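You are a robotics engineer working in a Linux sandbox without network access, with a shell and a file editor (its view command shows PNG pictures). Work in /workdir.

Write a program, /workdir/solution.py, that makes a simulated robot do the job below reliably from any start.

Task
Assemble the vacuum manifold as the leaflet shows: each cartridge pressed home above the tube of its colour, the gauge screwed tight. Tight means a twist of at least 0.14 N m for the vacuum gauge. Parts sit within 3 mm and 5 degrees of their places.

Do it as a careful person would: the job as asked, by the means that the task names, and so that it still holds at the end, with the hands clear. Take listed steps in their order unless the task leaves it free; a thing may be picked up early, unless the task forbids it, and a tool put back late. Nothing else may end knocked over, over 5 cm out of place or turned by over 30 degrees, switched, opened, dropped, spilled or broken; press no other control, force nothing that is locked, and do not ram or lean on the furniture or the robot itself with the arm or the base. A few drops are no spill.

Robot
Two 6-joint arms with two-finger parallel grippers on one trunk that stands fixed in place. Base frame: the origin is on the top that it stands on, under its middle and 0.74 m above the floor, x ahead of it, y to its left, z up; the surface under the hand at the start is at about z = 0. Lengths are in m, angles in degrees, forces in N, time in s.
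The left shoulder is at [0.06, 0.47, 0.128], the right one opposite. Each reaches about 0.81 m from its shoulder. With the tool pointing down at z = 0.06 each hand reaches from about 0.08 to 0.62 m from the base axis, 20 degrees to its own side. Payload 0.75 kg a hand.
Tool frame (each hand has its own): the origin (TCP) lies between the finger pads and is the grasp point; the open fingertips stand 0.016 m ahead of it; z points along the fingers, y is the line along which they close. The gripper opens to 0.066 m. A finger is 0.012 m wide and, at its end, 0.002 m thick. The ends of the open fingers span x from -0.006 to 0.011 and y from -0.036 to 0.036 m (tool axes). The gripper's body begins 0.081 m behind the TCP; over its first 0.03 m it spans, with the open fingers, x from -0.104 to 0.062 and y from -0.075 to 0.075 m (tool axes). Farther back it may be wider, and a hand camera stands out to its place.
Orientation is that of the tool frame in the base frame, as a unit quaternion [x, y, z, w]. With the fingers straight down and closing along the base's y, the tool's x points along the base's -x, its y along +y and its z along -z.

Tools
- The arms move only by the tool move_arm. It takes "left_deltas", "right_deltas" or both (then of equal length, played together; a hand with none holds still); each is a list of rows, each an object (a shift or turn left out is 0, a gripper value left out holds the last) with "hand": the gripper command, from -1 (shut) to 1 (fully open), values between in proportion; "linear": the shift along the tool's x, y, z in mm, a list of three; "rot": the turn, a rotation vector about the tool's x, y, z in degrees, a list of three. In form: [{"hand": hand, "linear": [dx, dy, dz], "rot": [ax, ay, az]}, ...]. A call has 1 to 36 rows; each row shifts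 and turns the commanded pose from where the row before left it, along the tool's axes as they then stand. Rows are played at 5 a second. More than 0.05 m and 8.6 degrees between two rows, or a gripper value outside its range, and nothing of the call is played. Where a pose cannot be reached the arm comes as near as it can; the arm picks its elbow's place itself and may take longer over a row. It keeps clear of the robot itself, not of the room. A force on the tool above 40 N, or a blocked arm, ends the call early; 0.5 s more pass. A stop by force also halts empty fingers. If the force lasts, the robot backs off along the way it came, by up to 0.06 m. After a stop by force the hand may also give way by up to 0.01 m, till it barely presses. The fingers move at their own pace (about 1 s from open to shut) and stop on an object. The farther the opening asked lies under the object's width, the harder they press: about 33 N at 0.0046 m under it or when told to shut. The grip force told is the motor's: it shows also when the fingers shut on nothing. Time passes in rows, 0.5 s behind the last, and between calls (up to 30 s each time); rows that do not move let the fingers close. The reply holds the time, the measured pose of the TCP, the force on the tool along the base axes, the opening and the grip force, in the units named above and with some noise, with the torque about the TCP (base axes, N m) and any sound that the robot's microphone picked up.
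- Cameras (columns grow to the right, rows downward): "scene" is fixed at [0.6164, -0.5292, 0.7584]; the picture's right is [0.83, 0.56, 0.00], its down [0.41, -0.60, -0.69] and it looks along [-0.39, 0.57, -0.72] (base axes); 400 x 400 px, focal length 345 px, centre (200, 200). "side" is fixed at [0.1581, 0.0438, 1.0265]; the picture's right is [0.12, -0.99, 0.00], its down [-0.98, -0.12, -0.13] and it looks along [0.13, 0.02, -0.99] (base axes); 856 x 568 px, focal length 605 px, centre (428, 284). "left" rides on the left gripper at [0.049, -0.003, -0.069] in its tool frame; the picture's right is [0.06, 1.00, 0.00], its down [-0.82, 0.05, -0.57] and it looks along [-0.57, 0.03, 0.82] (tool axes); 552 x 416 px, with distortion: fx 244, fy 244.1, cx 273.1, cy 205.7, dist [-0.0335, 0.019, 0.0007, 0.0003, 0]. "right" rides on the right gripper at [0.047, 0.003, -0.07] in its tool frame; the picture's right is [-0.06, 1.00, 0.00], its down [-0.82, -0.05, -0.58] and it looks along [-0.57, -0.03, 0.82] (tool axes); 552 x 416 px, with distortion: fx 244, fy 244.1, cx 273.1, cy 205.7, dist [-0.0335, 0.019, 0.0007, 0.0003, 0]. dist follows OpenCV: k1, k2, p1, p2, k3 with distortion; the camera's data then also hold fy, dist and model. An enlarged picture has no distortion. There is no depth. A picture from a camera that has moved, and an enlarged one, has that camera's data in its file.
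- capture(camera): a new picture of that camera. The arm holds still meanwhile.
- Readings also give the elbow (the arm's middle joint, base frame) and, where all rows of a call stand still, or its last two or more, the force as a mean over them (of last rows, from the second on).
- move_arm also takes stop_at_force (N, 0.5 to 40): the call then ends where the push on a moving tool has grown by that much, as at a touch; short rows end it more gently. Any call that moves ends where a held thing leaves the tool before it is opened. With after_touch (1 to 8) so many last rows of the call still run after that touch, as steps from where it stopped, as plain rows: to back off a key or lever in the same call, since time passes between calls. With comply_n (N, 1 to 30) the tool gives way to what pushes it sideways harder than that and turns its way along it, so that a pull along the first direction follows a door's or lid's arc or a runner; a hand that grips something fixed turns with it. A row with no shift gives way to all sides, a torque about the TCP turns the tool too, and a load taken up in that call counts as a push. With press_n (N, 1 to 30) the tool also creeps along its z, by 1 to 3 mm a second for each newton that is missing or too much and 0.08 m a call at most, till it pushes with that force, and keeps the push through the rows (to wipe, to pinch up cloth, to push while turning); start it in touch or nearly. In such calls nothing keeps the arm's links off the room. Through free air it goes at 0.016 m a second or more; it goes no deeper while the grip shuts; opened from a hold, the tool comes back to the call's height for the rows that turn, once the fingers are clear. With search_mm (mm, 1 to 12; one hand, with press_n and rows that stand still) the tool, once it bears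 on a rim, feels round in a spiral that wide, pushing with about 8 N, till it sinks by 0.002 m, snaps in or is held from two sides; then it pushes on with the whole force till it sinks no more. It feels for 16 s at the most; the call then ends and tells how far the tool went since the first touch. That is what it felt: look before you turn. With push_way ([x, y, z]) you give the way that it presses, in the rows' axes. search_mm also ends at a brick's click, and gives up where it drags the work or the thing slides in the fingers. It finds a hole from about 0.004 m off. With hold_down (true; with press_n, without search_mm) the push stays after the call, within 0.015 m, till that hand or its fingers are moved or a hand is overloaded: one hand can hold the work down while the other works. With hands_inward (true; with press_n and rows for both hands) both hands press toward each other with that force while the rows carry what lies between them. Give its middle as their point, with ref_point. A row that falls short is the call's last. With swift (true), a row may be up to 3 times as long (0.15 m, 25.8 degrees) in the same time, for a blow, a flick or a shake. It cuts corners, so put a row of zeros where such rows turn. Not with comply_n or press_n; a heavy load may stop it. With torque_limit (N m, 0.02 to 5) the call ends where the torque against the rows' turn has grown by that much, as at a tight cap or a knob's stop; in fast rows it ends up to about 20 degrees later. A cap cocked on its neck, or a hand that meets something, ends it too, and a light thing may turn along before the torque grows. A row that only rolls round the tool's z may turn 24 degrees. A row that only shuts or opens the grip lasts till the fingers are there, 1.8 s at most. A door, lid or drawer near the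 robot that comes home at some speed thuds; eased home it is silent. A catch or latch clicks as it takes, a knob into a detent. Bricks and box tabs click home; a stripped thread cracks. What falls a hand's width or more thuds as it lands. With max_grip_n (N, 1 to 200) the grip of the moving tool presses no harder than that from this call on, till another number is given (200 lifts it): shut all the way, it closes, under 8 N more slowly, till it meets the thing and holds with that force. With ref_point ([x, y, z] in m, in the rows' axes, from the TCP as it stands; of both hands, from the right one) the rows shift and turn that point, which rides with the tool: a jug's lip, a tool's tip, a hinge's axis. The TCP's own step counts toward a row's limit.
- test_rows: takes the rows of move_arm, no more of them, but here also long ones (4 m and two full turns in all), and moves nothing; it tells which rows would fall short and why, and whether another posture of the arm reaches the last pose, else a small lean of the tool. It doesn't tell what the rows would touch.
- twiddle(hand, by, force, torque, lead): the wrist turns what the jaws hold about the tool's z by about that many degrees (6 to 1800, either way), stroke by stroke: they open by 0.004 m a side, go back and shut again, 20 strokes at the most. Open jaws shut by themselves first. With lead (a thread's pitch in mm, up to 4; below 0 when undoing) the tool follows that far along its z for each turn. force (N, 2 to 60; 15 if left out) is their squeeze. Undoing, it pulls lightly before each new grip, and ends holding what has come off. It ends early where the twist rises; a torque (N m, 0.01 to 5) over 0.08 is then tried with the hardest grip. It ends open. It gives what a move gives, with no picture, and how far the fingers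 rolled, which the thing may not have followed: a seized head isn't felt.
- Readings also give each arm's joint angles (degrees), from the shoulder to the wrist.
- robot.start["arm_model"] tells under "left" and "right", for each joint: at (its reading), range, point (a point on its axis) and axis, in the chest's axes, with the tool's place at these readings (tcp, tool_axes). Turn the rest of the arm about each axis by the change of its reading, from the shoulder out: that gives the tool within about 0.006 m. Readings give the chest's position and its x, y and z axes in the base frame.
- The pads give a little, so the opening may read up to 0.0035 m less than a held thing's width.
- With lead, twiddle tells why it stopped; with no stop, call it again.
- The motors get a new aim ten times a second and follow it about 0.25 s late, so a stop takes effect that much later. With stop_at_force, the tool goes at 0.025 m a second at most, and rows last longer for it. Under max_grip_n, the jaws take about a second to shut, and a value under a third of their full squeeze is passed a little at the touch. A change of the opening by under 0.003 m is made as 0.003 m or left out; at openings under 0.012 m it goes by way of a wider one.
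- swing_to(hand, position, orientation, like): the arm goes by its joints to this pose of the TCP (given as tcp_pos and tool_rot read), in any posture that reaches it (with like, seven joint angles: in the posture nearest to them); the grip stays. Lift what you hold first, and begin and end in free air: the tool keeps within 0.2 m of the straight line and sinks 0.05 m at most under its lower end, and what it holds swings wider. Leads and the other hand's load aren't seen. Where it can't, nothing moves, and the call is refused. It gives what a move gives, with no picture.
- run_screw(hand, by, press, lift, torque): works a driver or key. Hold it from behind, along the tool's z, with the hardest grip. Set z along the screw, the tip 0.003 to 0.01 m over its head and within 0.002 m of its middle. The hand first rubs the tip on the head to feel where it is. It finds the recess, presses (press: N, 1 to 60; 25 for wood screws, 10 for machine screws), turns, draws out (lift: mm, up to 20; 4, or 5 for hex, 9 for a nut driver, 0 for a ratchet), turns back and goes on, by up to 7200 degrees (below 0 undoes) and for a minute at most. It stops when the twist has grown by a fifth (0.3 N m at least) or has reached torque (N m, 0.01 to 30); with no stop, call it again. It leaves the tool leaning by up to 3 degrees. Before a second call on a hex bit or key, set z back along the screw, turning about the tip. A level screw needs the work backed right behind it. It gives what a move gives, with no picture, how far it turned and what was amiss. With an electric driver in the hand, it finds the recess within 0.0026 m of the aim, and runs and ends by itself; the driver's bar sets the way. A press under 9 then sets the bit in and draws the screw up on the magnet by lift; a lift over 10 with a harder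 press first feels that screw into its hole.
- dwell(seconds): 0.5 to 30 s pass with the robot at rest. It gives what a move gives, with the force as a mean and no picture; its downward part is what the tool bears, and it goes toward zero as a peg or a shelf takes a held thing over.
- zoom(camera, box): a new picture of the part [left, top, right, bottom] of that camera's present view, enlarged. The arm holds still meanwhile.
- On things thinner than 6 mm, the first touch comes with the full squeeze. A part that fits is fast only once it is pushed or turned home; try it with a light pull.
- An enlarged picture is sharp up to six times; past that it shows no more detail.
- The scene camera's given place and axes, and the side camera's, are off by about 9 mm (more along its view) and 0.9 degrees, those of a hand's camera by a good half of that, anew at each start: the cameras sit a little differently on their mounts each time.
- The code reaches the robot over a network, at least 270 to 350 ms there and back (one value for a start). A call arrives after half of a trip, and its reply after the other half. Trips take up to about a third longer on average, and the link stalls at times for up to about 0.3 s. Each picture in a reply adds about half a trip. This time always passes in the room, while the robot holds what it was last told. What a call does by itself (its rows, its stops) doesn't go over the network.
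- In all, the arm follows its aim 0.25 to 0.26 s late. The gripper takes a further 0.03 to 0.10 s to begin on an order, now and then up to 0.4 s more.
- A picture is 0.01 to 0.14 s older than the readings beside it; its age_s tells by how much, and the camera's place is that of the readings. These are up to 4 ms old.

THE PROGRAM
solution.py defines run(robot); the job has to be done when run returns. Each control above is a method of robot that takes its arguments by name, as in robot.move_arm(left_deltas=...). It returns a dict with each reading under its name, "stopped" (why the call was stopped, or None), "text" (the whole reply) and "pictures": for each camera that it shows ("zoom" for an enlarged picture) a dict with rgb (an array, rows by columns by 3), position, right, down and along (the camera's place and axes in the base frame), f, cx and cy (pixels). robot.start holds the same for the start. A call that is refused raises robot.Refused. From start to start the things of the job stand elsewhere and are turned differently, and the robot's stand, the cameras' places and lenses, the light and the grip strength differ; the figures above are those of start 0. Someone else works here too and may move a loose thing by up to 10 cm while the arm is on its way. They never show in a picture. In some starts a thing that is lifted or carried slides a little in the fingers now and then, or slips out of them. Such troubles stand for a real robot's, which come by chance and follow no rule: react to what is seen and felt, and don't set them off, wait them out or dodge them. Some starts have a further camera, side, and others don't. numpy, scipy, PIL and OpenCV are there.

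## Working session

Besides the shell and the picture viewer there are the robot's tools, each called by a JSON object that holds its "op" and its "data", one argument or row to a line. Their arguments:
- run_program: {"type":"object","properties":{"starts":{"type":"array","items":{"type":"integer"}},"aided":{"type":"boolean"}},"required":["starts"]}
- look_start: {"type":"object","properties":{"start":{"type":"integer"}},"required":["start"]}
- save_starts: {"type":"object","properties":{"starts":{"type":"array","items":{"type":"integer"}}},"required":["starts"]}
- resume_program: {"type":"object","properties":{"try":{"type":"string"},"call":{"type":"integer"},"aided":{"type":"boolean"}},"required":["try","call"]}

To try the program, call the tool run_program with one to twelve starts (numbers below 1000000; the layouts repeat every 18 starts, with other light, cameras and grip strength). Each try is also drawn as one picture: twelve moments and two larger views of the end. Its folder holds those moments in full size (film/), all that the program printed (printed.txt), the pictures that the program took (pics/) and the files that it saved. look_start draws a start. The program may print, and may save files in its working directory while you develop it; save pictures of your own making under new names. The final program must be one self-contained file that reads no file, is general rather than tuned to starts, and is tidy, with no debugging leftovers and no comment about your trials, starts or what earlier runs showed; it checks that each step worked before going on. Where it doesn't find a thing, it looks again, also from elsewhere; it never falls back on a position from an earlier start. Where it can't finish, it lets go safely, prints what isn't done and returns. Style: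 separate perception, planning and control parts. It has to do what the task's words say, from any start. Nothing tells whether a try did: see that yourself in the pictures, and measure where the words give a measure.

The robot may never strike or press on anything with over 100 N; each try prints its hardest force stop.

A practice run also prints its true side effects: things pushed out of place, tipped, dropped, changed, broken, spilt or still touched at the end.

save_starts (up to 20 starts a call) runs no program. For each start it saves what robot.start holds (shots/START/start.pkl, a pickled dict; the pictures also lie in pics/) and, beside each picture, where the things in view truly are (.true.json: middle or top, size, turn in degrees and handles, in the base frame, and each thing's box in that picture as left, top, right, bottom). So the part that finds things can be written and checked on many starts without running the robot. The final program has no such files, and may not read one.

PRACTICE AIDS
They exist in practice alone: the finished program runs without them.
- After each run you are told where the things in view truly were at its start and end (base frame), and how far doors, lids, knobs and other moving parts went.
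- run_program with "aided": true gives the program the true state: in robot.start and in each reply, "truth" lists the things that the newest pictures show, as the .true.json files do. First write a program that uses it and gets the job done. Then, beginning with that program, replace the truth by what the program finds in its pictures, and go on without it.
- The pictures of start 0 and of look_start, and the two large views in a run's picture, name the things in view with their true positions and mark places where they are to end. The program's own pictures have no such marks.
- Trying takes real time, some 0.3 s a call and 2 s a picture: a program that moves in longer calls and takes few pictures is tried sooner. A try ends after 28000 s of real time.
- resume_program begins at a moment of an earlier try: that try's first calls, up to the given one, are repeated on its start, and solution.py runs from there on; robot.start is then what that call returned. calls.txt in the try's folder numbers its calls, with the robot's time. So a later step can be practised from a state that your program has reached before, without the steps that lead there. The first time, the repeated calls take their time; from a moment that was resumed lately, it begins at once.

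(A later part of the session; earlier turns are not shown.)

```bash
cd /workdir; cat src/f_planning.py src/g_transfers.py
```

```text
# =============================================================================
# Planning, part 1: postures, clearance and routes
# =============================================================================

def shortfall(value, good, poor):
    """A cost that is 0 while a value is good and 1 where it has become poor."""
    return max(0.0, (good - value) / (good - poor)) ** 2


def posture_for(hand, T):
    """The joint angles for a tool pose and how awkward they are; (None, inf) if out of reach."""
    q = hand.kinematics.solve(T)
    if q is None:
        return None, np.inf
    reading = q - hand.errors.value[:6]
    room, elbow, wrist = hand.kinematics.room(reading) / DEG, reading[2] / DEG, reading[4] / DEG
    if room < 3 or elbow < 26 or wrist < 12:
        return None, np.inf
    return q, (shortfall(room, 18, 5) + shortfall(elbow, 50, 30) + shortfall(wrist, 32, 15)
               + 0.4 * (q[3] / (90 * DEG)) ** 2 + 0.15 * (q[5] / np.pi) ** 2)


def parked(hand):
    side = np.sign(hand.kinematics.shoulder[1])
    return hand.kinematics.solve(tool_down(hand.kinematics.shoulder + (0.22, 0.07 * side, 0.16), np.pi))


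def sphere_gap(a, b):
    return (cdist(a[:, :3], b[:, :3]) - a[:, 3:] - b[:, 3]).min()


class Room:
    """The space that one arm has: among obstacles, with what it carries, and beside the other arm
    in any of the given postures (parked, if none are given)."""

    def __init__(self, world, hand, obstacles, load=None, beside=()):
        self.hand, self.obstacles = hand, obstacles[obstacles.halves[:, 2] > 0.1 * MM]
        self.load = np.zeros((0, 4)) if load is None else spheres(load.surface(), 0)
        other = world.other(hand)
        balls = np.vstack([other.spheres(q) for q in beside or [parked(other)]])
        self.other = np.vstack([balls[balls[:, 3] > 0], balls[balls[:, 3] == 0][::7]])
        self.bounds = np.column_stack([self.obstacles.frames[:, :3, 3], np.linalg.norm(self.obstacles.halves, axis=1)])

    def clearance(self, q, gap):
        T, _, joints = self.hand.kinematics.chain(q)
        links = arm_spheres(joints)
        body = placed_spheres(T, np.vstack([self.load, hand_spheres(round(gap, 3))]))
        large = np.vstack([links[4:], body[body[:, 3] > 0]])
        least = min(sphere_gap(np.vstack([large, body[::6]]), self.other) - 0.01,
                    sphere_gap(body[::3], links[:6]), sphere_gap(body[-3:], links[7:11]) + 0.04)
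        for balls in (large, body[body[:, 3] == 0]):
            near = (cdist(self.bounds[:, :3], balls[:, :3]) - balls[:, 3]).min(1) - self.bounds[:, 3] < 0.04
            if near.any():
                least = min(least, (self.obstacles[near].distances(balls[:, :3]) - balls[:, 3]).min())
        return min(least, 0.04)

    def route(self, start, goal, gap):
        """A smooth path of joint angles that keeps well clear of everything, or None."""
        ends = [min(self.clearance(q, gap) - 1.5 * MM, 0.02) for q in (start, goal)]
        rng, raised = np.random.default_rng(0), np.array([0, -1, -0.3, 0, 0.6, 0]) * DEG
        bends = [[start + (goal - start) * share + raised * height for share in shares]
                 for height in (0, 8, 16, 28, 45) for shares in ((0.3, 0.7), (0, 1), (0, 0, 1, 1))]
        bends += [[start + (goal - start) * share + raised * rng.uniform(0, 50) + rng.normal(0, 22 * DEG, 6) * noise
                   for share, noise in ((0, 0.2), (0.3, 1), (0.7, 1), (1, 0.2))] for _ in range(250)]
        for bend in bends:
            path = bezier([start, *bend, goal], 48)
            if self.is_free(path, gap, ends):
                return path
        return None

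    def is_free(self, path, gap, ends):
        readings = path - self.hand.errors.value[:6]
        slack = np.column_stack([list(map(self.hand.kinematics.room, readings)), readings[:, [2, 4]]])
        if (slack < np.minimum(np.array([1, 20, 8]) * DEG, slack[[0, -1]].min(0) - 0.1 * DEG)).any():
            return False
        travel = np.r_[0, np.cumsum(np.linalg.norm(np.diff(path, axis=0) * [0.5, 0.5, 0.4, 0.15, 0.2, 0.08], axis=1))]
        needed = np.minimum(0.02, np.minimum(ends[0] + 0.1 * travel, ends[1] + 0.1 * (travel[-1] - travel)))
        order = sorted(range(1, len(path) - 1), key=lambda i: -(i & -i))
        return all(self.clearance(path[i], gap) >= needed[i] for i in order)


def hidden_share(eye, points, solids, balls):
    """The share of the points that solids or spheres hide from an eye."""
    rays, centres = points - eye, balls[:, :3] - eye
    shares = np.clip(centres @ rays.T / (rays * rays).sum(1), 0, 1)
    grazed = np.linalg.norm(centres[:, None] - shares[..., None] * rays, axis=2) < balls[:, 3:]
    return (grazed.any(0) | (solids[solids.colours != GLASS].cast(eye, points)[0] < 0.97)).mean()


def bezier(points, count):
    shares = np.linspace(0, 1, count)[:, None, None]
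    points = np.array(points)[None]
    while points.shape[1] > 1:
        points = points[:, :-1] * (1 - shares) + points[:, 1:] * shares
    return points[:, 0]


def straight(hand, A, B):
    """The joint angles along a straight line of the tool, or None if part of it is out of reach."""
    count = int(max(np.array(apart(A, B)) / (0.006, 2 * DEG))) + 2
    path = [hand.kinematics.solve(between(A, B, share)) for share in np.linspace(0, 1, count)]
    if any(q is None for q in path) or np.abs(np.diff(path, axis=0)).max() > 25 * DEG:
        return None


def looking_at(hand, spot, distance, bearing, slant, roll=0.0):
    """The tool pose from which the clear part of the picture shows a spot. The line of sight runs
    towards the bearing and slants from straight down; roll turns the hand about that line."""
    T = turn(EZ * bearing) @ turn(-EY * slant) @ turn(EZ * roll) @ tool_down((0, 0, 0), np.pi, -12 * DEG)
    sight = rotation(EZ * bearing) @ rotation(-EY * slant) @ -EZ
    return shifted(T, spot - distance * sight - T[:3, :3] @ hand.mount.T[:3, 3])


# =============================================================================
# Planning, part 2: which hand takes a thing, how it holds it, and where it looks from
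# =============================================================================

STANDOFF, HOVER = 60 * MM, 12 * MM


class Grasp:
    """The tool's pose in a thing's frame, the width between the pads, and how much this hold is disliked."""

    def __init__(self, T, width, cost=0.0):
        self.T, self.width, self.cost = T, width, cost


def grasps(spot, width, back, yaws, leans, cost=0.0, best_lean=0):
    """Grasps that have a spot between the pads, `back` behind the fingertips (mm and degrees)."""
    return [Grasp(tool_down(np.array(spot) * MM, yaw * DEG, lean * DEG) @ pose((-PAD_X, 0, back * MM - TIP_Z)),
                  width * MM, cost + ((lean - best_lean) / 50) ** 2) for yaw in yaws for lean in leans]


RACK_GRASPS = (grasps((37, 0, 76), 30, 7, (90, 270), range(-60, 61, 10))
               + grasps((33, 0, 76), 8, 7, (0, 180), range(-40, 41, 10), cost=0.3))
LID_GRASPS = grasps((4, 0, 15), 58, 4.5, (0, 180), range(-40, 41, 10))
TUBE_GRASPS = (grasps((0, 0, 68), 16, 7, [0], range(-20, 21, 10))
               + grasps((0, 0, 70), 16, 4.5, [0], range(-60, 61, 10), cost=0.2))
GAUGE_GRASPS = grasps((0, 0, 29), 42, 8, [0], range(-70, 71, 10))
SCREWING_GRASPS = [Grasp(tool_down(29 * MM * EZ, 0, lean * DEG) @ pose((0, 0, 7 * MM - TIP_Z)), 42 * MM, abs(lean) / 15)
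                   for lean in (0, 15, -15, 30, -30, 45, -45)]
CARTRIDGE_GRASPS = [grasp for lean, z in ((30, 36), (40, 43), (50, 47), (60, 50), (75, 50), (90, 45), (90, 30),
                                          (100, 40), (105, 40), (110, 40), (120, 40), (135, 40)) for side in (1, -1)
                    for grasp in grasps((0, 0, z), 15.5, 4.5, [0], [side * lean], best_lean=side * 65)]


class Site:
    """A place for a thing: its pose on a parent (None is the table), how far it slides in from the
    mouth, how far above its seat it may be let go, and whether it has to be pressed home."""

    def __init__(self, parent, local, depth=0.0, fall=0.0, snaps=False):
        self.parent, self.local, self.depth, self.fall, self.snaps = parent, local, depth, fall, snaps

    def pose(self):
        return (self.parent.pose() if self.parent else np.eye(4)) @ self.local

    def offset(self, thing):
        """How far a thing is from here: sideways, upwards, and in angle."""
        T = inverse(self.pose()) @ thing.pose()
        angle = angle_between(T[:3, 2], EZ) if thing.is_round else np.linalg.norm(rotation_vector(T[:3, :3]))
        return np.linalg.norm(T[:2, 3]), T[2, 3], angle

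    def holds(self, thing):
        if not thing.known() or thing.parent is not self.parent:
            return False
        aside, above, angle = self.offset(thing)
        return aside < 3.5 * MM and abs(above) < max(3 * MM, self.depth / 9) and angle < 4.5 * DEG


class Access:
    """How a hand gets at a thing at a site: the thing's spin there, how high above its seat it is
    held, the fingers' opening, and the way along which the open hand comes or goes."""

    def __init__(self, hand, grasp, spin, height, opening, way, cost):
        self.hand, self.grasp, self.spin, self.height = hand, grasp, spin, height
        self.opening, self.way, self.cost = opening, way, cost

    def tool(self, T, back=0.0):
        """The tool's pose when the thing's seat is at T."""
        return shifted(T @ turn(EZ * self.spin) @ self.grasp.T, EZ * self.height + self.way * back)


class Stop:
    """A site at which a thing is taken up or put down, with the best access for each hand and grasp."""

    def __init__(self, world, thing, site, taking):
        self.thing, self.site, self.T = thing, site, site.pose()
        self.margins = np.array([(22, 0), (14, 0.1), (8, 0.4)] if taking else [(14, 0), (8, 0.05), (4, 0.2)]) * (MM, 1)
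        self.heights = np.arange(0, (0 if taking else site.fall) + MM, 3 * MM)
        others = TABLE_TOP.placed(pose(-3 * MM * EZ)) + world.solids(thing)[1:]
        self.rooms = {hand: Room(world, hand, others) for hand in world.hands}
        self.lift = HOVER + lift_from(thing, site)
        self.access = functools.cache(self.access)

    def spins(self, grasp):
        up, closing = self.T[2, :3], grasp.T[:3, 1]
        if not self.thing.is_round:
            return [0.0]
        if up[2] > 0.7:
            return np.arange(0, 360, 10) * DEG
        return np.arctan2(up[1], up[0]) - np.arctan2(closing[1], closing[0]) + np.array([90, -90]) * DEG

    def postures(self, hand, grasp):
        """The spins at which the tool can be at the seat and above it, the least awkward first."""
        found = []
        for spin in self.spins(grasp):
            T = self.T @ turn(EZ * spin) @ grasp.T
            low, low_cost = posture_for(hand, T) if T[2, 2] < 0.1 else (None, np.inf)
            if low is not None:
                high, high_cost = posture_for(hand, shifted(T, EZ * self.lift))
                if high is not None and np.abs(high - low).max() < 60 * DEG:
                    found.append((0.7 * low_cost + 0.3 * high_cost, spin))
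        return sorted(found)

    def access(self, hand, grasp):
        """The cheapest access, or None."""
        best = None
        for cost, spin in self.postures(hand, grasp):
            T = self.T @ turn(EZ * spin) @ grasp.T
            ways = [-T[:3, 2]] if -T[2, 2] > 0.99 else [-T[:3, 2], unit(EZ - T[:3, 2]), EZ]
            for height, (margin, dislike) in itertools.product(self.heights, self.margins):
                least = cost + dislike + 0.3 * (height > 0) + height / 0.012
                opening = min(grasp.width + margin, FULL_GAP)
                if least >= (best.cost if best else np.inf) or self.crowding(hand, T, [EZ * height], opening) > 9:
                    continue
                lifting = self.crowding(hand, T, np.outer(np.linspace(height, self.lift, 4), EZ), grasp.width)
                for way in ways if lifting < 9 else ():
                    shifts = EZ * height + np.outer([0, 0.12, 0.3, 0.6, 1], way) * STANDOFF
                    total = least + max(lifting, self.crowding(hand, T, shifts, opening))
                    if total < (best.cost if best else np.inf) and self.slips_off(T, shifts - EZ * height, opening):
                        best = Access(hand, grasp, spin, height, opening, way, total)
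        return best

    def crowding(self, hand, T, shifts, gap):
        """A cost for how near the arm comes to other things when the tool is shifted so."""
        least = np.inf
        for shift in shifts:
            q = posture_for(hand, shifted(T, shift))[0]
            least = min(least, -1 if q is None else self.rooms[hand].clearance(q, gap))
            if least < 1.2 * MM:
                return np.inf
        return 2 * shortfall(least, 7 * MM, 1.2 * MM)

    def slips_off(self, T, shifts, gap):
        """Whether the open hand passes the thing itself."""
        balls = placed_spheres(T, hand_spheres(round(gap, 3)))
        own = self.thing.shape.placed(self.T)
        return all((own.distances(balls[:, :3] + shift) - balls[:, 3]).min() > 1.5 * MM for shift in shifts)


def lift_from(thing, site):
    """How far a thing has to rise from a site to be above all that it stands in."""
    parent, top = site.parent, 0.0
    while parent:
        top, parent = max(top, parent.solids().corners()[:, 2].max()), parent.parent
    return top - site.pose()[2, 3] if site.parent else 0.02


def best_transfer(hands, source, target):
    """The cheapest (cost, access to take, access to put) for one hand, or None."""
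    bounds = []
    for hand, grasp in itertools.product(hands, source.thing.grasps):
        first = source.postures(hand, grasp)
        second = first and target.postures(hand, grasp)
        if second:
            bounds.append((grasp.cost + first[0][0] + second[0][0], hand, grasp))
    best = None
    for bound, hand, grasp in sorted(bounds, key=lambda entry: entry[0]):
        if best and bound >= best[0]:
            break
        take = source.access(hand, grasp)
        put = take and target.access(hand, grasp)
        if put and (not best or grasp.cost + take.cost + put.cost < best[0]):
            best = grasp.cost + take.cost + put.cost, take, put
    return best


def free_sites(world, thing, rng):
    """Sites on the table with room around the thing, at random."""
    others, surface = world.solids(thing)[1:], thing.shape.surface()
    for _ in range(1500):
        place = flat_pose(rng.uniform(0.08, 0.52), rng.uniform(-0.42, 0.42), rng.uniform(0, 2 * np.pi))
        T = place @ shifted(thing.rests[0], -apply(thing.rests[0], thing.middle) * (1, 1, 0))
        if others.distances(apply(T, surface)).min() > 0.03:
            yield Site(None, T)


def plan_transfer(world, thing, site, relays):
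    """The cost, the access with which to take a thing, and the site to bring it to: its own, or, where
    no hand can well do both, one of the relays, from which it can go on. None if there is no way."""
    source = Stop(world, thing, Site(thing.parent, thing.placement.local()), taking=True)
    target = Stop(world, thing, site, taking=False)
    direct = best_transfer(world.hands, source, target)
    plans = [(direct[0], direct[1], site)] if direct else []
    if thing.parent is None and (not direct or direct[0] > 3.5):
        for relay in relays:
            second = best_transfer(world.hands, Stop(world, thing, relay, taking=True), target)
            first = second and best_transfer(world.hands, source, Stop(world, thing, relay, taking=False))
            if first:
                plans.append((1.5 + 0.5 * first[0] + second[0], first[1], relay))
                if len(plans) > 12:
                    break
    return min(plans, key=lambda plan: plan[0], default=None)


def viewpoint(room, solids, hidden_by, distances, slant, earlier, rng):
    """A (cost, posture) from which a hand's camera sees these solids well, at about this slant,
    and not from where they were looked at earlier."""
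    hand, corners = room.hand, solids.corners()
    spot = (corners.min(0) + corners.max(0)) / 2
    probes = spot + (corners[rng.permutation(len(corners))[:32]] - spot) * 0.8
    best = np.inf, None
    for _ in range(700):
        off, distance = rng.uniform(-25, 20) * DEG, rng.uniform(*distances)
        T = looking_at(hand, spot, distance, rng.uniform(-np.pi, np.pi), slant + off, rng.uniform(-np.pi, np.pi))
        q, cost = posture_for(hand, T)
        eye = apply(T, hand.mount.T[:3, 3])
        cost += (off / (30 * DEG)) ** 2 + distance / distances[1]
        cost += sum(shortfall(np.linalg.norm(np.cross(unit(eye - spot), unit(other - spot))), 0.8, 0.3)
                    for other in earlier)
        if cost < best[0]:
            cost += 5 * hidden_share(eye, probes, hidden_by, room.other) + 0.15 * np.abs(q - hand.joints()).max()
        if cost < best[0] and room.clearance(q, FULL_GAP) > 0.025:
            best = cost, q
    return best


class Stroke:
    """A turn of the hand about an upright round thing, clockwise from a first spin."""

    def __init__(self, access, angle):
        self.access, self.angle = access, angle

    def path(self, angle, sink=0.0):
        """The joint angles for turning on from where the hand is."""
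        hand, grasp = self.access.hand, self.access.grasp.T
        axis = hand.kinematics.forward(hand.joints()) @ inverse(grasp)
        path = [hand.kinematics.solve(axis @ flat_pose(0, 0, -angle * share, -sink * share) @ grasp)
                for share in np.linspace(0, 1, int(abs(angle) / (5 * DEG)) + 2)]
        return None if any(q is None for q in path) else np.array(path)


def plan_stroke(world, thing):
    """The best stroke with which any hand can screw an upright thing in, or None."""
    T, best, pitch = thing.pose(), (np.inf, None), 10 * DEG
    for hand, grasp in itertools.product(world.hands, SCREWING_GRASPS):
        room, opening, run = Room(world, hand, world.solids(thing)), grasp.width + 14 * MM, []
        for spin in np.arange(54, 0, -1) * pitch if grasp.cost < best[0] else ():
            tool = T @ turn(EZ * spin) @ grasp.T
            q, cost = posture_for(hand, tool)
            if q is None or room.clearance(q, opening) < 4 * MM:
                run = []
                continue
            if run and np.abs(q - run[-1][0]).max() > 3 * pitch:
                run = []
            run = run[-18:] + [(q, cost, spin, tool)]
            for first, (_, _, start, tool) in enumerate(run[:-4]):
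                total = grasp.cost + np.mean([entry[1] for entry in run[first:]]) + 1.5 * np.pi / (start - spin)
                if total < best[0] and posture_for(hand, tool @ pose(-EZ * STANDOFF))[0] is not None:
                    best = total, Stroke(Access(hand, grasp, start, 0, opening, -tool[:3, 2], total), start - spin)
    return best[1]
```

```bash
cd /workdir; cat src/h_control.py src/i_scout.py
```

```text
# =============================================================================
# Control: moving a soft arm with friction in its joints to where it is meant to be
# =============================================================================

class Trouble(Exception):
    """A step did not go as planned."""


class Arm:
    """Each joint's command leads the joint by its friction and, in contact, by a strain. Where the
    arm comes to rest also scatters, so only a part of each miss is put down to the command."""

    STIFFNESS = np.array([43, 215, 190, 10, 37, 10])

    def __init__(self, robot, world, hand):
        self.robot, self.world, self.hand = robot, world, hand
        self.rested_at = hand.posture.reading
        self.lead, self.strain, self.scatter = np.zeros((3, 6))
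        self.reply, self.heard = None, ""

    def call(self, **arguments):
        """Moves the arm, takes in the readings, and notices a lost load."""
        try:
            self.reply = reply = self.robot.move_arm(**arguments)
        except self.robot.Refused as refusal:
            raise Trouble(f"a move was refused ({refusal})")
        self.heard += str(reply.get("heard", ""))
        for hand in self.world.hands:
            hand.read(tool_pose(reply, hand.name))
            hand.gap = reply[hand.name + "_finger_gap"]
        if reply["stopped"]:
            self.rested_at = self.hand.posture.reading
            self.lead, self.strain, self.scatter = -self.friction(self.rested_at)[0], np.zeros(6), np.zeros(6)
        for hand in self.world.hands:
            load = self.world.held_by(hand)
            if load and hand.gap < load.width - 5 * MM:
                load.lose()
                raise Trouble(f"the {load.name} slipped out of the fingers")
        return reply

    def rows(self, rows, **limits):
        for first in range(0, len(rows), 36):
            if self.call(**{self.hand.name + "_deltas": rows[first:first + 36]}, **limits)["stopped"]:
                return False
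        return True

    def friction(self, q):
        """The middle and half the width of the band in which each joint's command can lie without moving it."""
        load = self.hand.kinematics.gravity(q)[1]
        return (np.array([0, -0.12 * load, 0, 0, 0, 0]) * DEG,
                np.array([0.12, 0.1 + 0.08 * abs(load), 0.3, 0.13, 0.2, 0.12]) * DEG)

    def strain_for(self, force, point):
        """The strain with which the hand exerts this force at a point, and no torque about it."""
        wrench = np.r_[force, np.cross(point - self.hand.pose()[:3, 3], force)]
        return self.hand.kinematics.jacobian(self.hand.joints()).T @ wrench / self.STIFFNESS

    def follow(self, path, pace=1.0, gap=None, strain=None, **limits):
        """Plays a path of joint angles from where the arm is. A move into contact names the strain
        to end with; any other move lets the strain go. False if the move was stopped."""
        kinematics, here = self.hand.kinematics, self.rested_at
        readings = np.array([self.hand.posture.reading] + [self.hand.reading_for(q) for q in self.timed(path, pace)])
        strains = np.linspace(self.strain, np.zeros(6) if strain is None else strain, len(readings))
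        commands = [kinematics.forward(here + self.friction(here)[0] + self.lead + self.strain - self.scatter)]
        self.lead = self.lead + here - readings[0]
        for before, q, self.strain in zip(readings, readings[1:], strains[1:]):
            middle, width = self.friction(q)
            self.lead = np.clip(self.lead + 8 * (q - before), -width, width)
            commands.append(kinematics.forward(q + middle + self.lead + self.strain))
        rows = [row for A, B in zip(commands, commands[1:]) for row in rows_between(A, B)] + [{}, {}]
        if gap is not None:
            rows[0]["hand"] = grip_value(gap)
        self.rested_at, self.scatter = readings[-1], np.zeros(6)
        if not self.rows(rows, **limits):
            return False
        self.rested_at = self.hand.posture.reading
        if strain is None:
            self.scatter = 0.4 * (self.rested_at - readings[-1])
        else:
            self.strain = self.strain + readings[-1] - self.rested_at
        return True

    def timed(self, path, pace):
        """One posture for each row, easing in and out."""
        poses = [self.hand.kinematics.forward(q) for q in path]
        lengths = [max(*(np.array(apart(A, B)) / (0.042, 7.5 * DEG)), np.abs(a - b).max() / (9 * DEG), 1e-6)
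                   for A, B, a, b in zip(poses, poses[1:], path, path[1:])]
        way = np.r_[0, np.cumsum(lengths)]
        count = int(way[-1] / pace) + 3
        speeds = np.minimum(np.minimum(np.arange(count), np.arange(count)[::-1]) + 1, 3)
        marks = way[-1] * np.cumsum(speeds) / speeds.sum()
        return np.column_stack([np.interp(marks, way, joint) for joint in np.transpose(path)])

    def line_to(self, T):
        unwobble = inverse(self.hand.wobble())
        return straight(self.hand, self.hand.pose() @ unwobble, T @ unwobble)

    def slide(self, T, pace=0.4, **options):
        """Moves the tool in a straight line. False if the move was stopped."""
        path = self.line_to(T)
        if path is None:
            raise Trouble("the way is out of reach")
        return self.follow(path, pace, **options)

    def settle(self, T, tolerance, slack):
        """Corrects the tool's place until it is within the tolerance sideways and within the slack in height."""
        for _ in range(3):
            miss, angle = self.hand.pose()[:3, 3] - T[:3, 3], apart(self.hand.pose(), T)[1]
            if np.linalg.norm(miss[:2]) < tolerance and abs(miss[2]) < slack and angle < 1 * DEG:
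                return
            self.slide(T)

    def back_off(self, shift):
        """Shifts the hand in a straight line by this much, or as far as the arm can."""
        for share in (1, 0.8, 0.6, 0.4, 0.2):
            T = shifted(self.hand.pose(), shift * share)
            if self.line_to(T) is not None and self.hand.kinematics.solve(T)[2] > 22 * DEG:
                self.slide(T)
                return

    def grip(self, gap, **limits):
        self.rows([{"hand": grip_value(gap)}], **limits)


class Body:
    """Both arms, of which one at a time travels through free air."""

    def __init__(self, robot, world):
        self.world, self.arms = world, {hand: Arm(robot, world, hand) for hand in world.hands}
        self.keep_out = []

    def park(self, hand):
        if np.abs(hand.joints() - parked(hand)).max() > 5 * DEG:
            self.move(hand, parked(hand))

    def travel(self, hand, goal, gap=None):
        """Takes one arm to a posture, with the other arm out of the way."""
        self.park(self.world.other(hand))
        self.move(hand, goal, gap)

    def obstacles(self, hand):
        load = self.world.held_by(self.world.other(hand))
        return joined([self.world.solids(), *self.keep_out, *([load.solids()] if load else ())])

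    def move(self, hand, goal, gap=None):
        if goal is None:
            raise Trouble(f"the {hand.name} arm does not reach")
        load, widest = self.world.held_by(hand), max(hand.gap, gap or 0)
        room = Room(self.world, hand, self.obstacles(hand), load and load.shape.placed(load.placement.local()),
                    beside=[self.world.other(hand).joints()])
        path = room.route(hand.joints(), goal, widest)
        if path is None:
            self.arms[hand].back_off(0.06 * EZ)
            path = room.route(hand.joints(), goal, widest)
        if path is None:
            raise Trouble(f"there is no free way for the {hand.name} arm")
        hand.wobbles = ()
        if not self.arms[hand].follow(path, pace=0.7 if load else 1.0, gap=gap):
            raise Trouble(f"the {hand.name} arm was stopped on its way")


def grip_value(gap):
    return float(np.clip(2 * gap / FULL_GAP - 1, -1, 1))


def rows_between(A, B):
    count = int(max(np.array(apart(A, B)) / (0.048, 8.3 * DEG))) + 1
    poses = [between(A, B, share) for share in np.linspace(0, 1, count + 1)]
    twists = [twist_of(inverse(a) @ b) for a, b in zip(poses, poses[1:])]
    return [{"linear": (twist[:3] / MM).tolist(), "rot": (twist[3:] / DEG).tolist()} for twist in twists]


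# =============================================================================
# Looking around: the first survey, closer views, and the search for what is lost
# =============================================================================

# Joint angles from which a hand camera overlooks its half of the table, well above all things.
OVERLOOKS = np.array([[25, -19, 87, 32, 75, 108], [-2, -35, 110, 48, 92, 76], [67, -13, 74, -14, 96, 28],
                      [46, -28, 88, -32, 108, -101], [109, -23, 91, -38, 93, -161]]) * DEG
MORE_OVERLOOKS = np.array([[75, -14, 82, -32, 86, -130], [37, -28, 88, 32, 107, 103],
                           [62, -25, 96, 13, 69, 120]]) * DEG
UNSURVEYED = box((60, 900), 650, (0, 110), ANY) + box((430, 900), 450, (0, 265), ANY)


class Scout:
    def __init__(self, eyes, body):
        self.eyes, self.body, self.world = eyes, body, eyes.world
        self.rng = np.random.default_rng(0)

    def look(self, hand, things, close_on=None):
        """Takes a picture from where the hand is and fits these things to it."""
        shot = self.eyes.shoot(hand, close_on)
        self.eyes.track_all(shot, things)
        return shot

    def free_hands(self):
        return [hand for hand in self.world.hands if not self.world.held_by(hand)]

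    def go_to_view(self, solids, hidden_by, distances, slant, earlier):
        """Takes a free hand to a new viewpoint on some solids, and gives that hand."""
        views = [(*viewpoint(Room(self.world, hand, self.body.obstacles(hand)), solids, hidden_by, distances,
                             slant, earlier, self.rng), hand) for hand in self.free_hands()]
        _, posture, hand = min(views, key=lambda view: view[0])
        self.body.travel(hand, posture, FULL_GAP)
        earlier.append(apply(hand.pose(), hand.mount.T[:3, 3]))
        return hand

    def overlook(self, postures):
        for hand in self.free_hands():
            for posture in postures:
                self.body.travel(hand, posture, FULL_GAP)
                yield self.eyes.shoot(hand)

    def survey(self, large, small):
        """Finds the things that lie about, the large ones first. Gives the pictures."""
        shots, self.body.keep_out = [], [UNSURVEYED]
        for postures in (OVERLOOKS, MORE_OVERLOOKS):
            shots += self.overlook(postures)
            for wanted in (large, large + small):
                for shot in shots:
                    for thing in wanted:
                        self.eyes.track(shot, thing)
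                    for thing in wanted:
                        if not thing.known():
                            self.eyes.discover(shot, thing, thing.rests[:1])
            if all(thing.known() for thing in large + small):
                break
        self.body.keep_out = []
        return shots

    def verify(self, thing):
        """Looks at a thing from new viewpoints until it is seen. If it isn't, it is lost."""
        earlier = []
        for slant in (20, 35, 35):
            hand = self.go_to_view(thing.solids(), self.world.solids(thing), (0.16, 0.3), slant * DEG, earlier)
            if thing in self.look(hand, thing.family(), close_on=thing.solids()).seen:
                return
        thing.lose()

    def search_views(self, thing):
        """Pictures from around the place where a thing was last, then of the whole table."""
        if thing.last_pose is not None:
            around, earlier = box(90, 90, (0, 10), ANY).placed(flat_pose(*thing.last_pose[:2, 3], 0)), []
            for slant in (15, 25, 25):
                yield self.eyes.shoot(self.go_to_view(around, self.world.solids(), (0.26, 0.4), slant * DEG, earlier))
        yield from self.overlook(np.vstack([OVERLOOKS, MORE_OVERLOOKS]))

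    def find(self, thing, sites):
        """Searches the table, and these sites, for a lost thing."""
        for hand in self.world.hands:
            if hand.pose()[2, 3] < 0.15:
                self.body.arms[hand].back_off(EZ * (0.16 - hand.pose()[2, 3]))
        height = np.ptp(thing.shape.corners()[:, 2]) / MM
        self.body.keep_out = [box((60, 900), 650, (0, min(height, 110)), ANY)]
        try:
            for shot in self.search_views(thing):
                self.eyes.track_all(shot, [other for other in self.world.things if other.parent is None])
                if self.eyes.discover(shot, thing, thing.rests) or any(self.is_at(shot, thing, s) for s in sites):
                    self.verify(thing)
                    if thing.known():
                        return
        finally:
            self.body.keep_out = []
        raise Trouble(f"the {thing.name} cannot be found")

    def is_at(self, shot, thing, site):
        if site.parent.known():
            thing.put(site.parent, site.local, spread_of((2, 2, 4), 3))
            if self.eyes.track(shot, thing):
                return True
            thing.parent = thing.placement = None
        return False
```

```bash
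cd /workdir; cat src/j_handling.py src/k_job.py
```

```text
# =============================================================================
# Handling: taking a thing, putting it in its place, and screwing it in
# =============================================================================

IN_HAND, SLID_IN_HAND = spread_of((2, 0.4, 2), (0.8, 3, 0.8)), spread_of((7, 0.4, 7), (0.8, 12, 0.8))


class Handling:
    """One hand at work on one thing."""

    def __init__(self, scout, hand, thing):
        self.scout, self.world, self.body = scout, scout.world, scout.body
        self.hand, self.arm, self.thing = hand, scout.body.arms[hand], thing

    def look(self, close=True):
        return self.scout.look(self.hand, self.thing.family(), self.thing.solids() if close else None)

    def approach(self, access, must_see):
        """Brings the open fingers to just before the thing. False if it does not show on the way."""
        thing, arm = self.thing, self.arm
        self.body.travel(self.hand, self.hand.kinematics.solve(access.tool(thing.pose(), STANDOFF)), access.opening)
        if must_see > bool(self.look(close=False).seen or self.look().seen):
            return False
        arm.slide(access.tool(thing.pose(), 22 * MM))
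        if must_see > bool(self.look().seen):
            arm.slide(access.tool(thing.pose(), STANDOFF))
            return False
        return True

    def reach(self, access):
        """Brings the open fingers round the thing. If it does not show, it is first looked at from elsewhere."""
        thing, arm, before = self.thing, self.arm, self.thing.pose()
        if not self.approach(access, must_see=True):
            self.scout.verify(thing.family()[0])
            if not thing.known() or apart(before, thing.pose())[0] > 8 * MM:
                raise Trouble(f"the {thing.name} is not where it was")
            self.approach(access, must_see=False)
        arm.settle(access.tool(thing.pose(), 20 * MM), 1.6 * MM, 6 * MM)
        arm.slide(access.tool(thing.pose()), pace=0.2)
        arm.settle(access.tool(thing.pose()), 1.6 * MM, 1.8 * MM)
        if apart(self.hand.pose(), access.tool(thing.pose()))[0] > 4 * MM:
            self.give_up(access, f"the fingers met something on their way to the {thing.name}")

    def close(self, access, force=200):
        self.arm.grip(0, max_grip_n=force)
        if not -4 * MM < self.hand.gap - access.grasp.width < 2 * MM:
            self.give_up(access, f"the fingers did not close on the {self.thing.name}")

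    def leave(self, access):
        if self.arm.strain.any():
            self.arm.slide(self.hand.pose())
        self.arm.grip(access.opening)
        self.arm.back_off(access.way * STANDOFF)

    def give_up(self, access, reason):
        self.leave(access)
        self.thing.loosen(spread_of(4, 3))
        self.scout.verify(self.thing)
        raise Trouble(reason)

    def take(self, access):
        """Grips the thing and lifts it clear. The pads square it up along the line on which they close."""
        thing, hand = self.thing, self.hand
        self.reach(access)
        self.close(access)
        lift = HOVER + lift_from(thing, Site(thing.parent, thing.placement.local()))
        planned = inverse(turn(EZ * access.spin) @ access.grasp.T)
        off = twist_of(inverse(hand.pose()) @ thing.pose() @ inverse(planned)) * [1, 0, 1, 0, 1, 0]
        thing.put(hand, step(off) @ planned, IN_HAND, pivot=PAD)
        thing.width = access.grasp.width
        self.arm.back_off(EZ * (lift + 3 * MM))
        self.check_hold()

    def check_hold(self):
        """Sees how the thing sits in the fingers now."""
        shot = self.scout.look(self.hand, [], self.thing.solids())
        for spread in (IN_HAND, SLID_IN_HAND):
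            self.thing.loosen(spread)
            if self.scout.eyes.track(shot, self.thing):
                return
        self.thing.loosen(IN_HAND)


class Placing(Handling):
    """Puts a held thing on a site. Where the hand's own camera cannot tell well enough how the two
    are lined up, the other hand watches from the side."""

    def __init__(self, scout, thing, site):
        super().__init__(scout, thing.parent, thing)
        self.site, self.stop = site, Stop(self.world, thing, site, taking=False)
        self.landmarks = [] if site.parent is None else site.parent.family() + [
            other for other in self.world.things if other.known() and other.parent is site.parent]
        self.access = self.plan()
        self.watcher, self.viewpoints = None, []

    def plan(self):
        return self.stop.access(self.hand, Grasp(inverse(self.thing.placement.local()), self.thing.width))

    def tool(self, height):
        seat = self.site.pose() @ turn(EZ * self.access.spin)
        return shifted(seat @ inverse(self.thing.placement.local()), EZ * height)

    def height(self):
        return (self.thing.pose()[2, 3] - self.site.pose()[2, 3]) - self.access.height

    def run(self):
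        self.hover()
        if self.site.parent:
            self.insert()
        else:
            self.lower()
        self.release()

    def hover(self):
        """Carries the thing to above its site, and makes sure that the site is still there."""
        self.body.travel(self.hand, self.hand.kinematics.solve(self.tool(self.stop.lift + 6 * MM)))
        before = self.thing.placement.local()
        self.check_hold()
        slid, turned = apart(before, self.thing.placement.local())
        if slid > 3 * MM or turned > 4 * DEG:
            self.access = self.plan()
            if self.access is None:
                raise Trouble(f"the {self.thing.name} has shifted in the fingers")
            self.body.move(self.hand, self.hand.kinematics.solve(self.tool(self.stop.lift + 6 * MM)))
        seen = self.scout.look(self.hand, self.landmarks).seen
        while self.landmarks and not seen.intersection(self.landmarks):
            if len(self.viewpoints) == 3:
                self.landmarks[0].lose()
                raise Trouble(f"the {self.landmarks[0].name} is not where it was")
            seen = self.watch()

    def scene(self):
        """The thing where it is, and where it will enter."""
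        if self.site.parent and not self.thing.is_round:
            return self.thing.solids() + self.site.parent.solids()
        return self.thing.solids() + self.thing.shape.placed(shifted(self.site.pose(), EZ * (self.site.depth - 0.015)))

    def watch(self):
        """Takes the other hand to a new view from the side. Gives the things that it sees."""
        watcher, kinematics = self.world.other(self.hand), self.hand.kinematics
        postures = [kinematics.solve(T) for T in (self.tool(0), shifted(self.tool(0), self.access.way * STANDOFF))]
        room = Room(self.world, watcher, self.body.obstacles(watcher),
                    beside=[self.hand.joints()] + [q for q in postures if q is not None])
        own = apply(self.hand.pose(), self.hand.mount.T[:3, 3])
        hidden_by = self.world.solids(*self.landmarks[:1])
        _, posture = viewpoint(room, self.scene(), hidden_by, (0.2, 0.4), 55 * DEG, [own, *self.viewpoints],
                               self.scout.rng)
        self.body.move(watcher, posture, FULL_GAP)
        self.watcher = watcher
        self.viewpoints.append(apply(watcher.pose(), watcher.mount.T[:3, 3]))
        return self.scout.look(watcher, [*self.landmarks, self.thing]).seen

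    def observe(self):
        """Looks closely with each camera at hand. True if the thing itself was seen."""
        cameras = [self.hand, self.watcher] if self.watcher else [self.hand]
        things = [*self.landmarks, self.thing]
        return any([self.thing in self.scout.look(camera, things, self.scene()).seen for camera in cameras])

    def doubt(self):
        """How uncertain it is where the thing's foot is over its site, at the worst end."""
        covariance = self.world.expect(self.site.parent.chain(), self.thing.chain())[1]
        swing = 0 if self.thing.is_round else covariance[5, 5] * self.thing.shape.halves.max() ** 2
        return np.sqrt(eigvalsh(covariance[:2, :2])[-1] + swing)

    def lower(self):
        """Lowers the thing to where it is let go; if that is its seat, till it bears on it."""
        self.arm.slide(self.tool(self.access.height), pace=0.2, strain=0)
        if self.access.height == 0:
            self.arm.slide(self.tool(0), strain=self.arm.strain_for(-3 * EZ, self.site.pose()[:3, 3]))

    def insert(self):
        site, arm, above = self.site, self.arm, self.site.depth + 7 * MM
        for attempt in range(6):
            if self.height() + self.access.height > above + 15 * MM:
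                arm.settle(self.tool(self.height() + self.access.height), 2 * MM, 5 * MM)
            arm.slide(self.tool(above))
            self.observe()
            if (self.doubt() > 0.45 * MM or site.snaps or attempt) and len(self.viewpoints) <= attempt // 2:
                self.watch()
                self.observe()
            arm.settle(self.tool(above - 2 * MM), 1.1 * MM, 4 * MM)
            arm.heard = ""
            self.lower()
            self.thing.loosen(IN_HAND)
            self.observe()
            if self.height() < min(0.6 * site.depth, 12 * MM):
                return self.press() if site.snaps else None
            arm.back_off(EZ * (above - self.height() - self.access.height))
            self.check_hold()
        raise Trouble(f"the {self.thing.name} does not go in")

    def press(self):
        """Pushes straight down along the thing, ever harder, until it snaps home."""
        for force in (6, 10, 14, 18, 22, 26):
            if "snap" in self.arm.heard:
                break
            self.arm.slide(self.tool(0), strain=self.arm.strain_for(-EZ * force, self.site.pose()[:3, 3]))
            self.thing.loosen(IN_HAND)
            self.observe()

    def release(self):
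        """Lets go, backs away and sees where the thing has come to rest."""
        thing, site = self.thing, self.site
        if self.arm.strain.any():
            self.arm.slide(self.tool(self.height() + self.access.height) if site.snaps else self.hand.pose())
        spread = spread_of((2, 2, 3), 2.5) if site.parent else spread_of((4, 4, 0.5), (2, 2, 8))
        thing.put(site.parent, site.local @ turn(EZ * self.access.spin), spread)
        self.leave(self.access)
        if not self.observe():
            self.scout.verify(thing)


class Screwing(Handling):
    """Screws an upright thing in, stroke by stroke, until the twist says that it is tight."""

    PITCH = 1.35 * MM

    def __init__(self, scout, thing, stroke):
        super().__init__(scout, stroke.access.hand, thing)
        self.stroke, self.access = stroke, stroke.access

    def run(self):
        self.reach(self.access)
        turned, tight, snug = 0.0, False, False
        while not tight and turned < 5 * 2 * np.pi:
            self.close(self.access, 200 if snug else 20)
            start = self.hand.pose()
            if snug:
                tight, snug = self.tighten(), False
            else:
                snug = not self.turn(self.stroke.angle, 1.0, torque_limit=0.1)
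            angle = abs(rotation_vector(self.hand.pose()[:3, :3] @ start[:3, :3].T)[2])
            turned += max(angle, 20 * DEG)
            self.arm.grip(self.access.opening, max_grip_n=200)
            sunk = shifted(self.thing.placement.local(), -EZ * self.PITCH * angle / (2 * np.pi))
            self.thing.put(self.thing.parent, sunk, spread_of((0.3, 0.3, 0.6), 0.6))
            if not tight:
                self.turn(-angle, 1.0)
                self.look()
                self.arm.settle(self.access.tool(self.thing.pose()), 1.6 * MM, 2.5 * MM)
        self.leave(self.access)
        self.thing.family()[0].loosen(NUDGED)
        self.look(close=False)
        self.look()
        return tight

    def turn(self, angle, pace, **limits):
        path = self.stroke.path(angle, sink=max(angle, 0) * self.PITCH / (2 * np.pi))
        if path is None:
            self.give_up(self.access, "the stroke is out of reach")
        return self.arm.follow(path, pace, **limits)

    def tighten(self):
        """Turns on bit by bit while the seal gives way. True if the twist has been well above what counts as tight."""
        firm = 0
        for _ in range(14):
            self.turn(2 * DEG, 0.4)
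            twist = self.arm.reply[self.hand.name + "_ft_torque"][2]
            firm += twist > 0.19
            if twist > 0.38 and firm > 1 or firm == 8:
                return True
        return False


# =============================================================================
# The job, in the leaflet's order: rack, tubes, lid, gauge, cartridges
# =============================================================================

COLOUR_NAMES = {RED: "red", YELLOW: "yellow", BLUE: "blue"}


def lying(radius, middle, slope=0.0):
    """A round thing on its side: its axis rises by the slope and is `radius` high at `middle` (mm)."""
    return pose((0, 0, radius * MM), rotation(EY * (90 - slope) * DEG)) @ pose((0, 0, -middle * MM))


def on_side(height, roll):
    return pose((0, 0, height * MM), rotation(EX * roll * DEG))


def at(x, y, z):
    return pose(np.array([x, y, z]) * MM)


class Job:
    ATTEMPTS = 8

    def __init__(self, robot):
        self.tank, self.stand = Thing("tank", TANK), Thing("stand", STAND)
        self.rack = Thing("rack", RACK, [np.eye(4), on_side(21.5, 90), on_side(21.5, -90)], RACK_GRASPS)
        self.lid = Thing("lid", LID, grasps=LID_GRASPS)
        self.leaflet = Thing("leaflet", LEAFLET, exactness=0.1)
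        self.gauge = Thing("gauge", GAUGE, [lying(3.8, 0, 40), lying(21, 28), lying(0, 38, -90)], GAUGE_GRASPS,
                           is_round=True)
        self.tubes = {colour: Thing(name + " tube", tube_shape(colour), [lying(8, 50)], TUBE_GRASPS, is_round=True)
                      for colour, name in COLOUR_NAMES.items()}
        self.cartridges = {colour: Thing(name + " cartridge", cartridge_shape(colour), [lying(9, 36, 2.6)],
                                         CARTRIDGE_GRASPS, is_round=True) for colour, name in COLOUR_NAMES.items()}
        self.sites = {
            self.rack: Site(self.tank, at(0, 0, 14.3), depth=92 * MM, fall=6 * MM),
            **{self.tubes[c]: Site(self.rack, at(x, 0, 5), depth=41 * MM, fall=24 * MM) for c, x in PLACES.items()},
            self.lid: Site(self.tank, at(0, 0, 100), depth=6 * MM),
            self.gauge: Site(self.lid, at(SOCKET_X, 0, 26), depth=6 * MM),
            **{self.cartridges[c]: Site(self.lid, at(x, 0, 21.5), depth=9 * MM, snaps=True) for c, x in PLACES.items()}}
        self.screwed_in = Site(self.lid, at(SOCKET_X, 0, 22))
        self.stand_sites, self.done = {}, []
        self.world = World([Hand(name, robot.start) for name in ("left", "right")], [
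            self.lid, self.stand, self.rack, self.tank, *self.cartridges.values(), self.gauge, *self.tubes.values(),
            self.leaflet])
        self.body = Body(robot, self.world)
        self.scout = Scout(Eyes(robot, self.world), self.body)

    def survey(self):
        shots = self.scout.survey([self.lid, self.stand, self.rack, self.tank],
                                  [self.leaflet, *self.cartridges.values()])
        for thing in (self.stand, self.tank, self.rack, self.lid):
            self.locate(thing)
        self.read_stand(shots)

    def read_stand(self, shots):
        """Puts the gauge and the tubes on the stand, the tubes in the order that the pictures support best."""
        slots = [Site(self.stand, at(x, y, 4), depth=28 * MM, fall=10 * MM) for x, y in STAND_SLOTS]
        bands = [tube_shape(RED)[1:2].placed(slot.pose()) for slot in slots]
        seen = [[self.scout.eyes.hues(shot, band, self.world.solids()) for shot in shots] for band in bands]
        order = max(itertools.permutations(PLACES),
                    key=lambda order: sum(hues[colour] for colour, row in zip(order, seen) for hues in row))
        self.stand_sites = {self.tubes[colour]: slot for colour, slot in zip(order, slots)}
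        self.stand_sites[self.gauge] = Site(self.stand, at(75, 0, 21), depth=11 * MM)
        for thing, site in self.stand_sites.items():
            thing.put(self.stand, site.local, spread_of(1.2, 1.5))

    def locate(self, thing):
        """Searches for whatever is lost of a thing and of what it rests on."""
        for member in thing.family():
            if member.placement is None:
                sites = [sites[member] for sites in (self.stand_sites, self.sites) if member in sites]
                self.scout.find(member, sites)

    def relays(self, thing):
        if thing in self.stand_sites and self.stand.known():
            yield self.stand_sites[thing]
        yield from free_sites(self.world, thing, self.scout.rng)

    def put_aside(self, thing):
        for site in itertools.islice(self.relays(thing), 300):
            placing = Placing(self.scout, thing, site)
            if placing.access and placing.access.cost < 2:
                return placing.run()
        raise Trouble(f"there is no place to put the {thing.name} down")

    def bring(self, thing):
        """Works on a thing until it is seen to sit in its place."""
        site, troubles = self.sites[thing], []
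        while len(troubles) < self.ATTEMPTS:
            try:
                self.locate(site.parent)
                self.locate(thing)
                if site.holds(thing):
                    return
                self.transfer(thing, site)
                if not site.holds(thing):
                    troubles.append(f"the {thing.name} does not sit in its place")
            except Trouble as trouble:
                troubles.append(str(trouble))
        raise Trouble(troubles[-1])

    def transfer(self, thing, site):
        if not isinstance(thing.parent, Hand):
            plan = plan_transfer(self.world, thing, site, self.relays(thing))
            if plan is None:
                self.scout.verify(thing)
                raise Trouble(f"no hand can bring the {thing.name} to its place")
            _, access, site = plan
            Handling(self.scout, access.hand, thing).take(access)
        placing = Placing(self.scout, thing, site)
        placing.run() if placing.access else self.put_aside(thing)

    def screw_in_gauge(self):
        reason = "the gauge does not get tight"
        for _ in range(3):
            try:
                self.locate(self.gauge)
                if self.gauge.parent is not self.lid:
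                    self.bring(self.gauge)
                stroke = plan_stroke(self.world, self.gauge)
                if stroke and Screwing(self.scout, self.gauge, stroke).run() and self.screwed_in.holds(self.gauge):
                    return
            except Trouble as trouble:
                reason = str(trouble)
        raise Trouble(reason)

    def assemble(self):
        self.survey()
        for thing in self.sites:
            self.bring(thing)
            if thing is self.gauge:
                self.screw_in_gauge()
            self.done.append(thing)

    def withdraw(self):
        """Puts down whatever is held and takes both hands away."""
        for hand in self.world.hands:
            with contextlib.suppress(Trouble):
                if self.world.held_by(hand):
                    self.put_aside(self.world.held_by(hand))
        for hand in self.world.hands * 2:
            with contextlib.suppress(Trouble):
                self.body.park(hand)


def run(robot):
    job = Job(robot)
    try:
        job.assemble()
        print("The manifold is assembled.")
    except Trouble as trouble:
        left = ", ".join(thing.name for thing in job.sites if thing not in job.done)
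        print(f"Stopped because {trouble}. Not done: {left}.")
    finally:
        job.withdraw()
```

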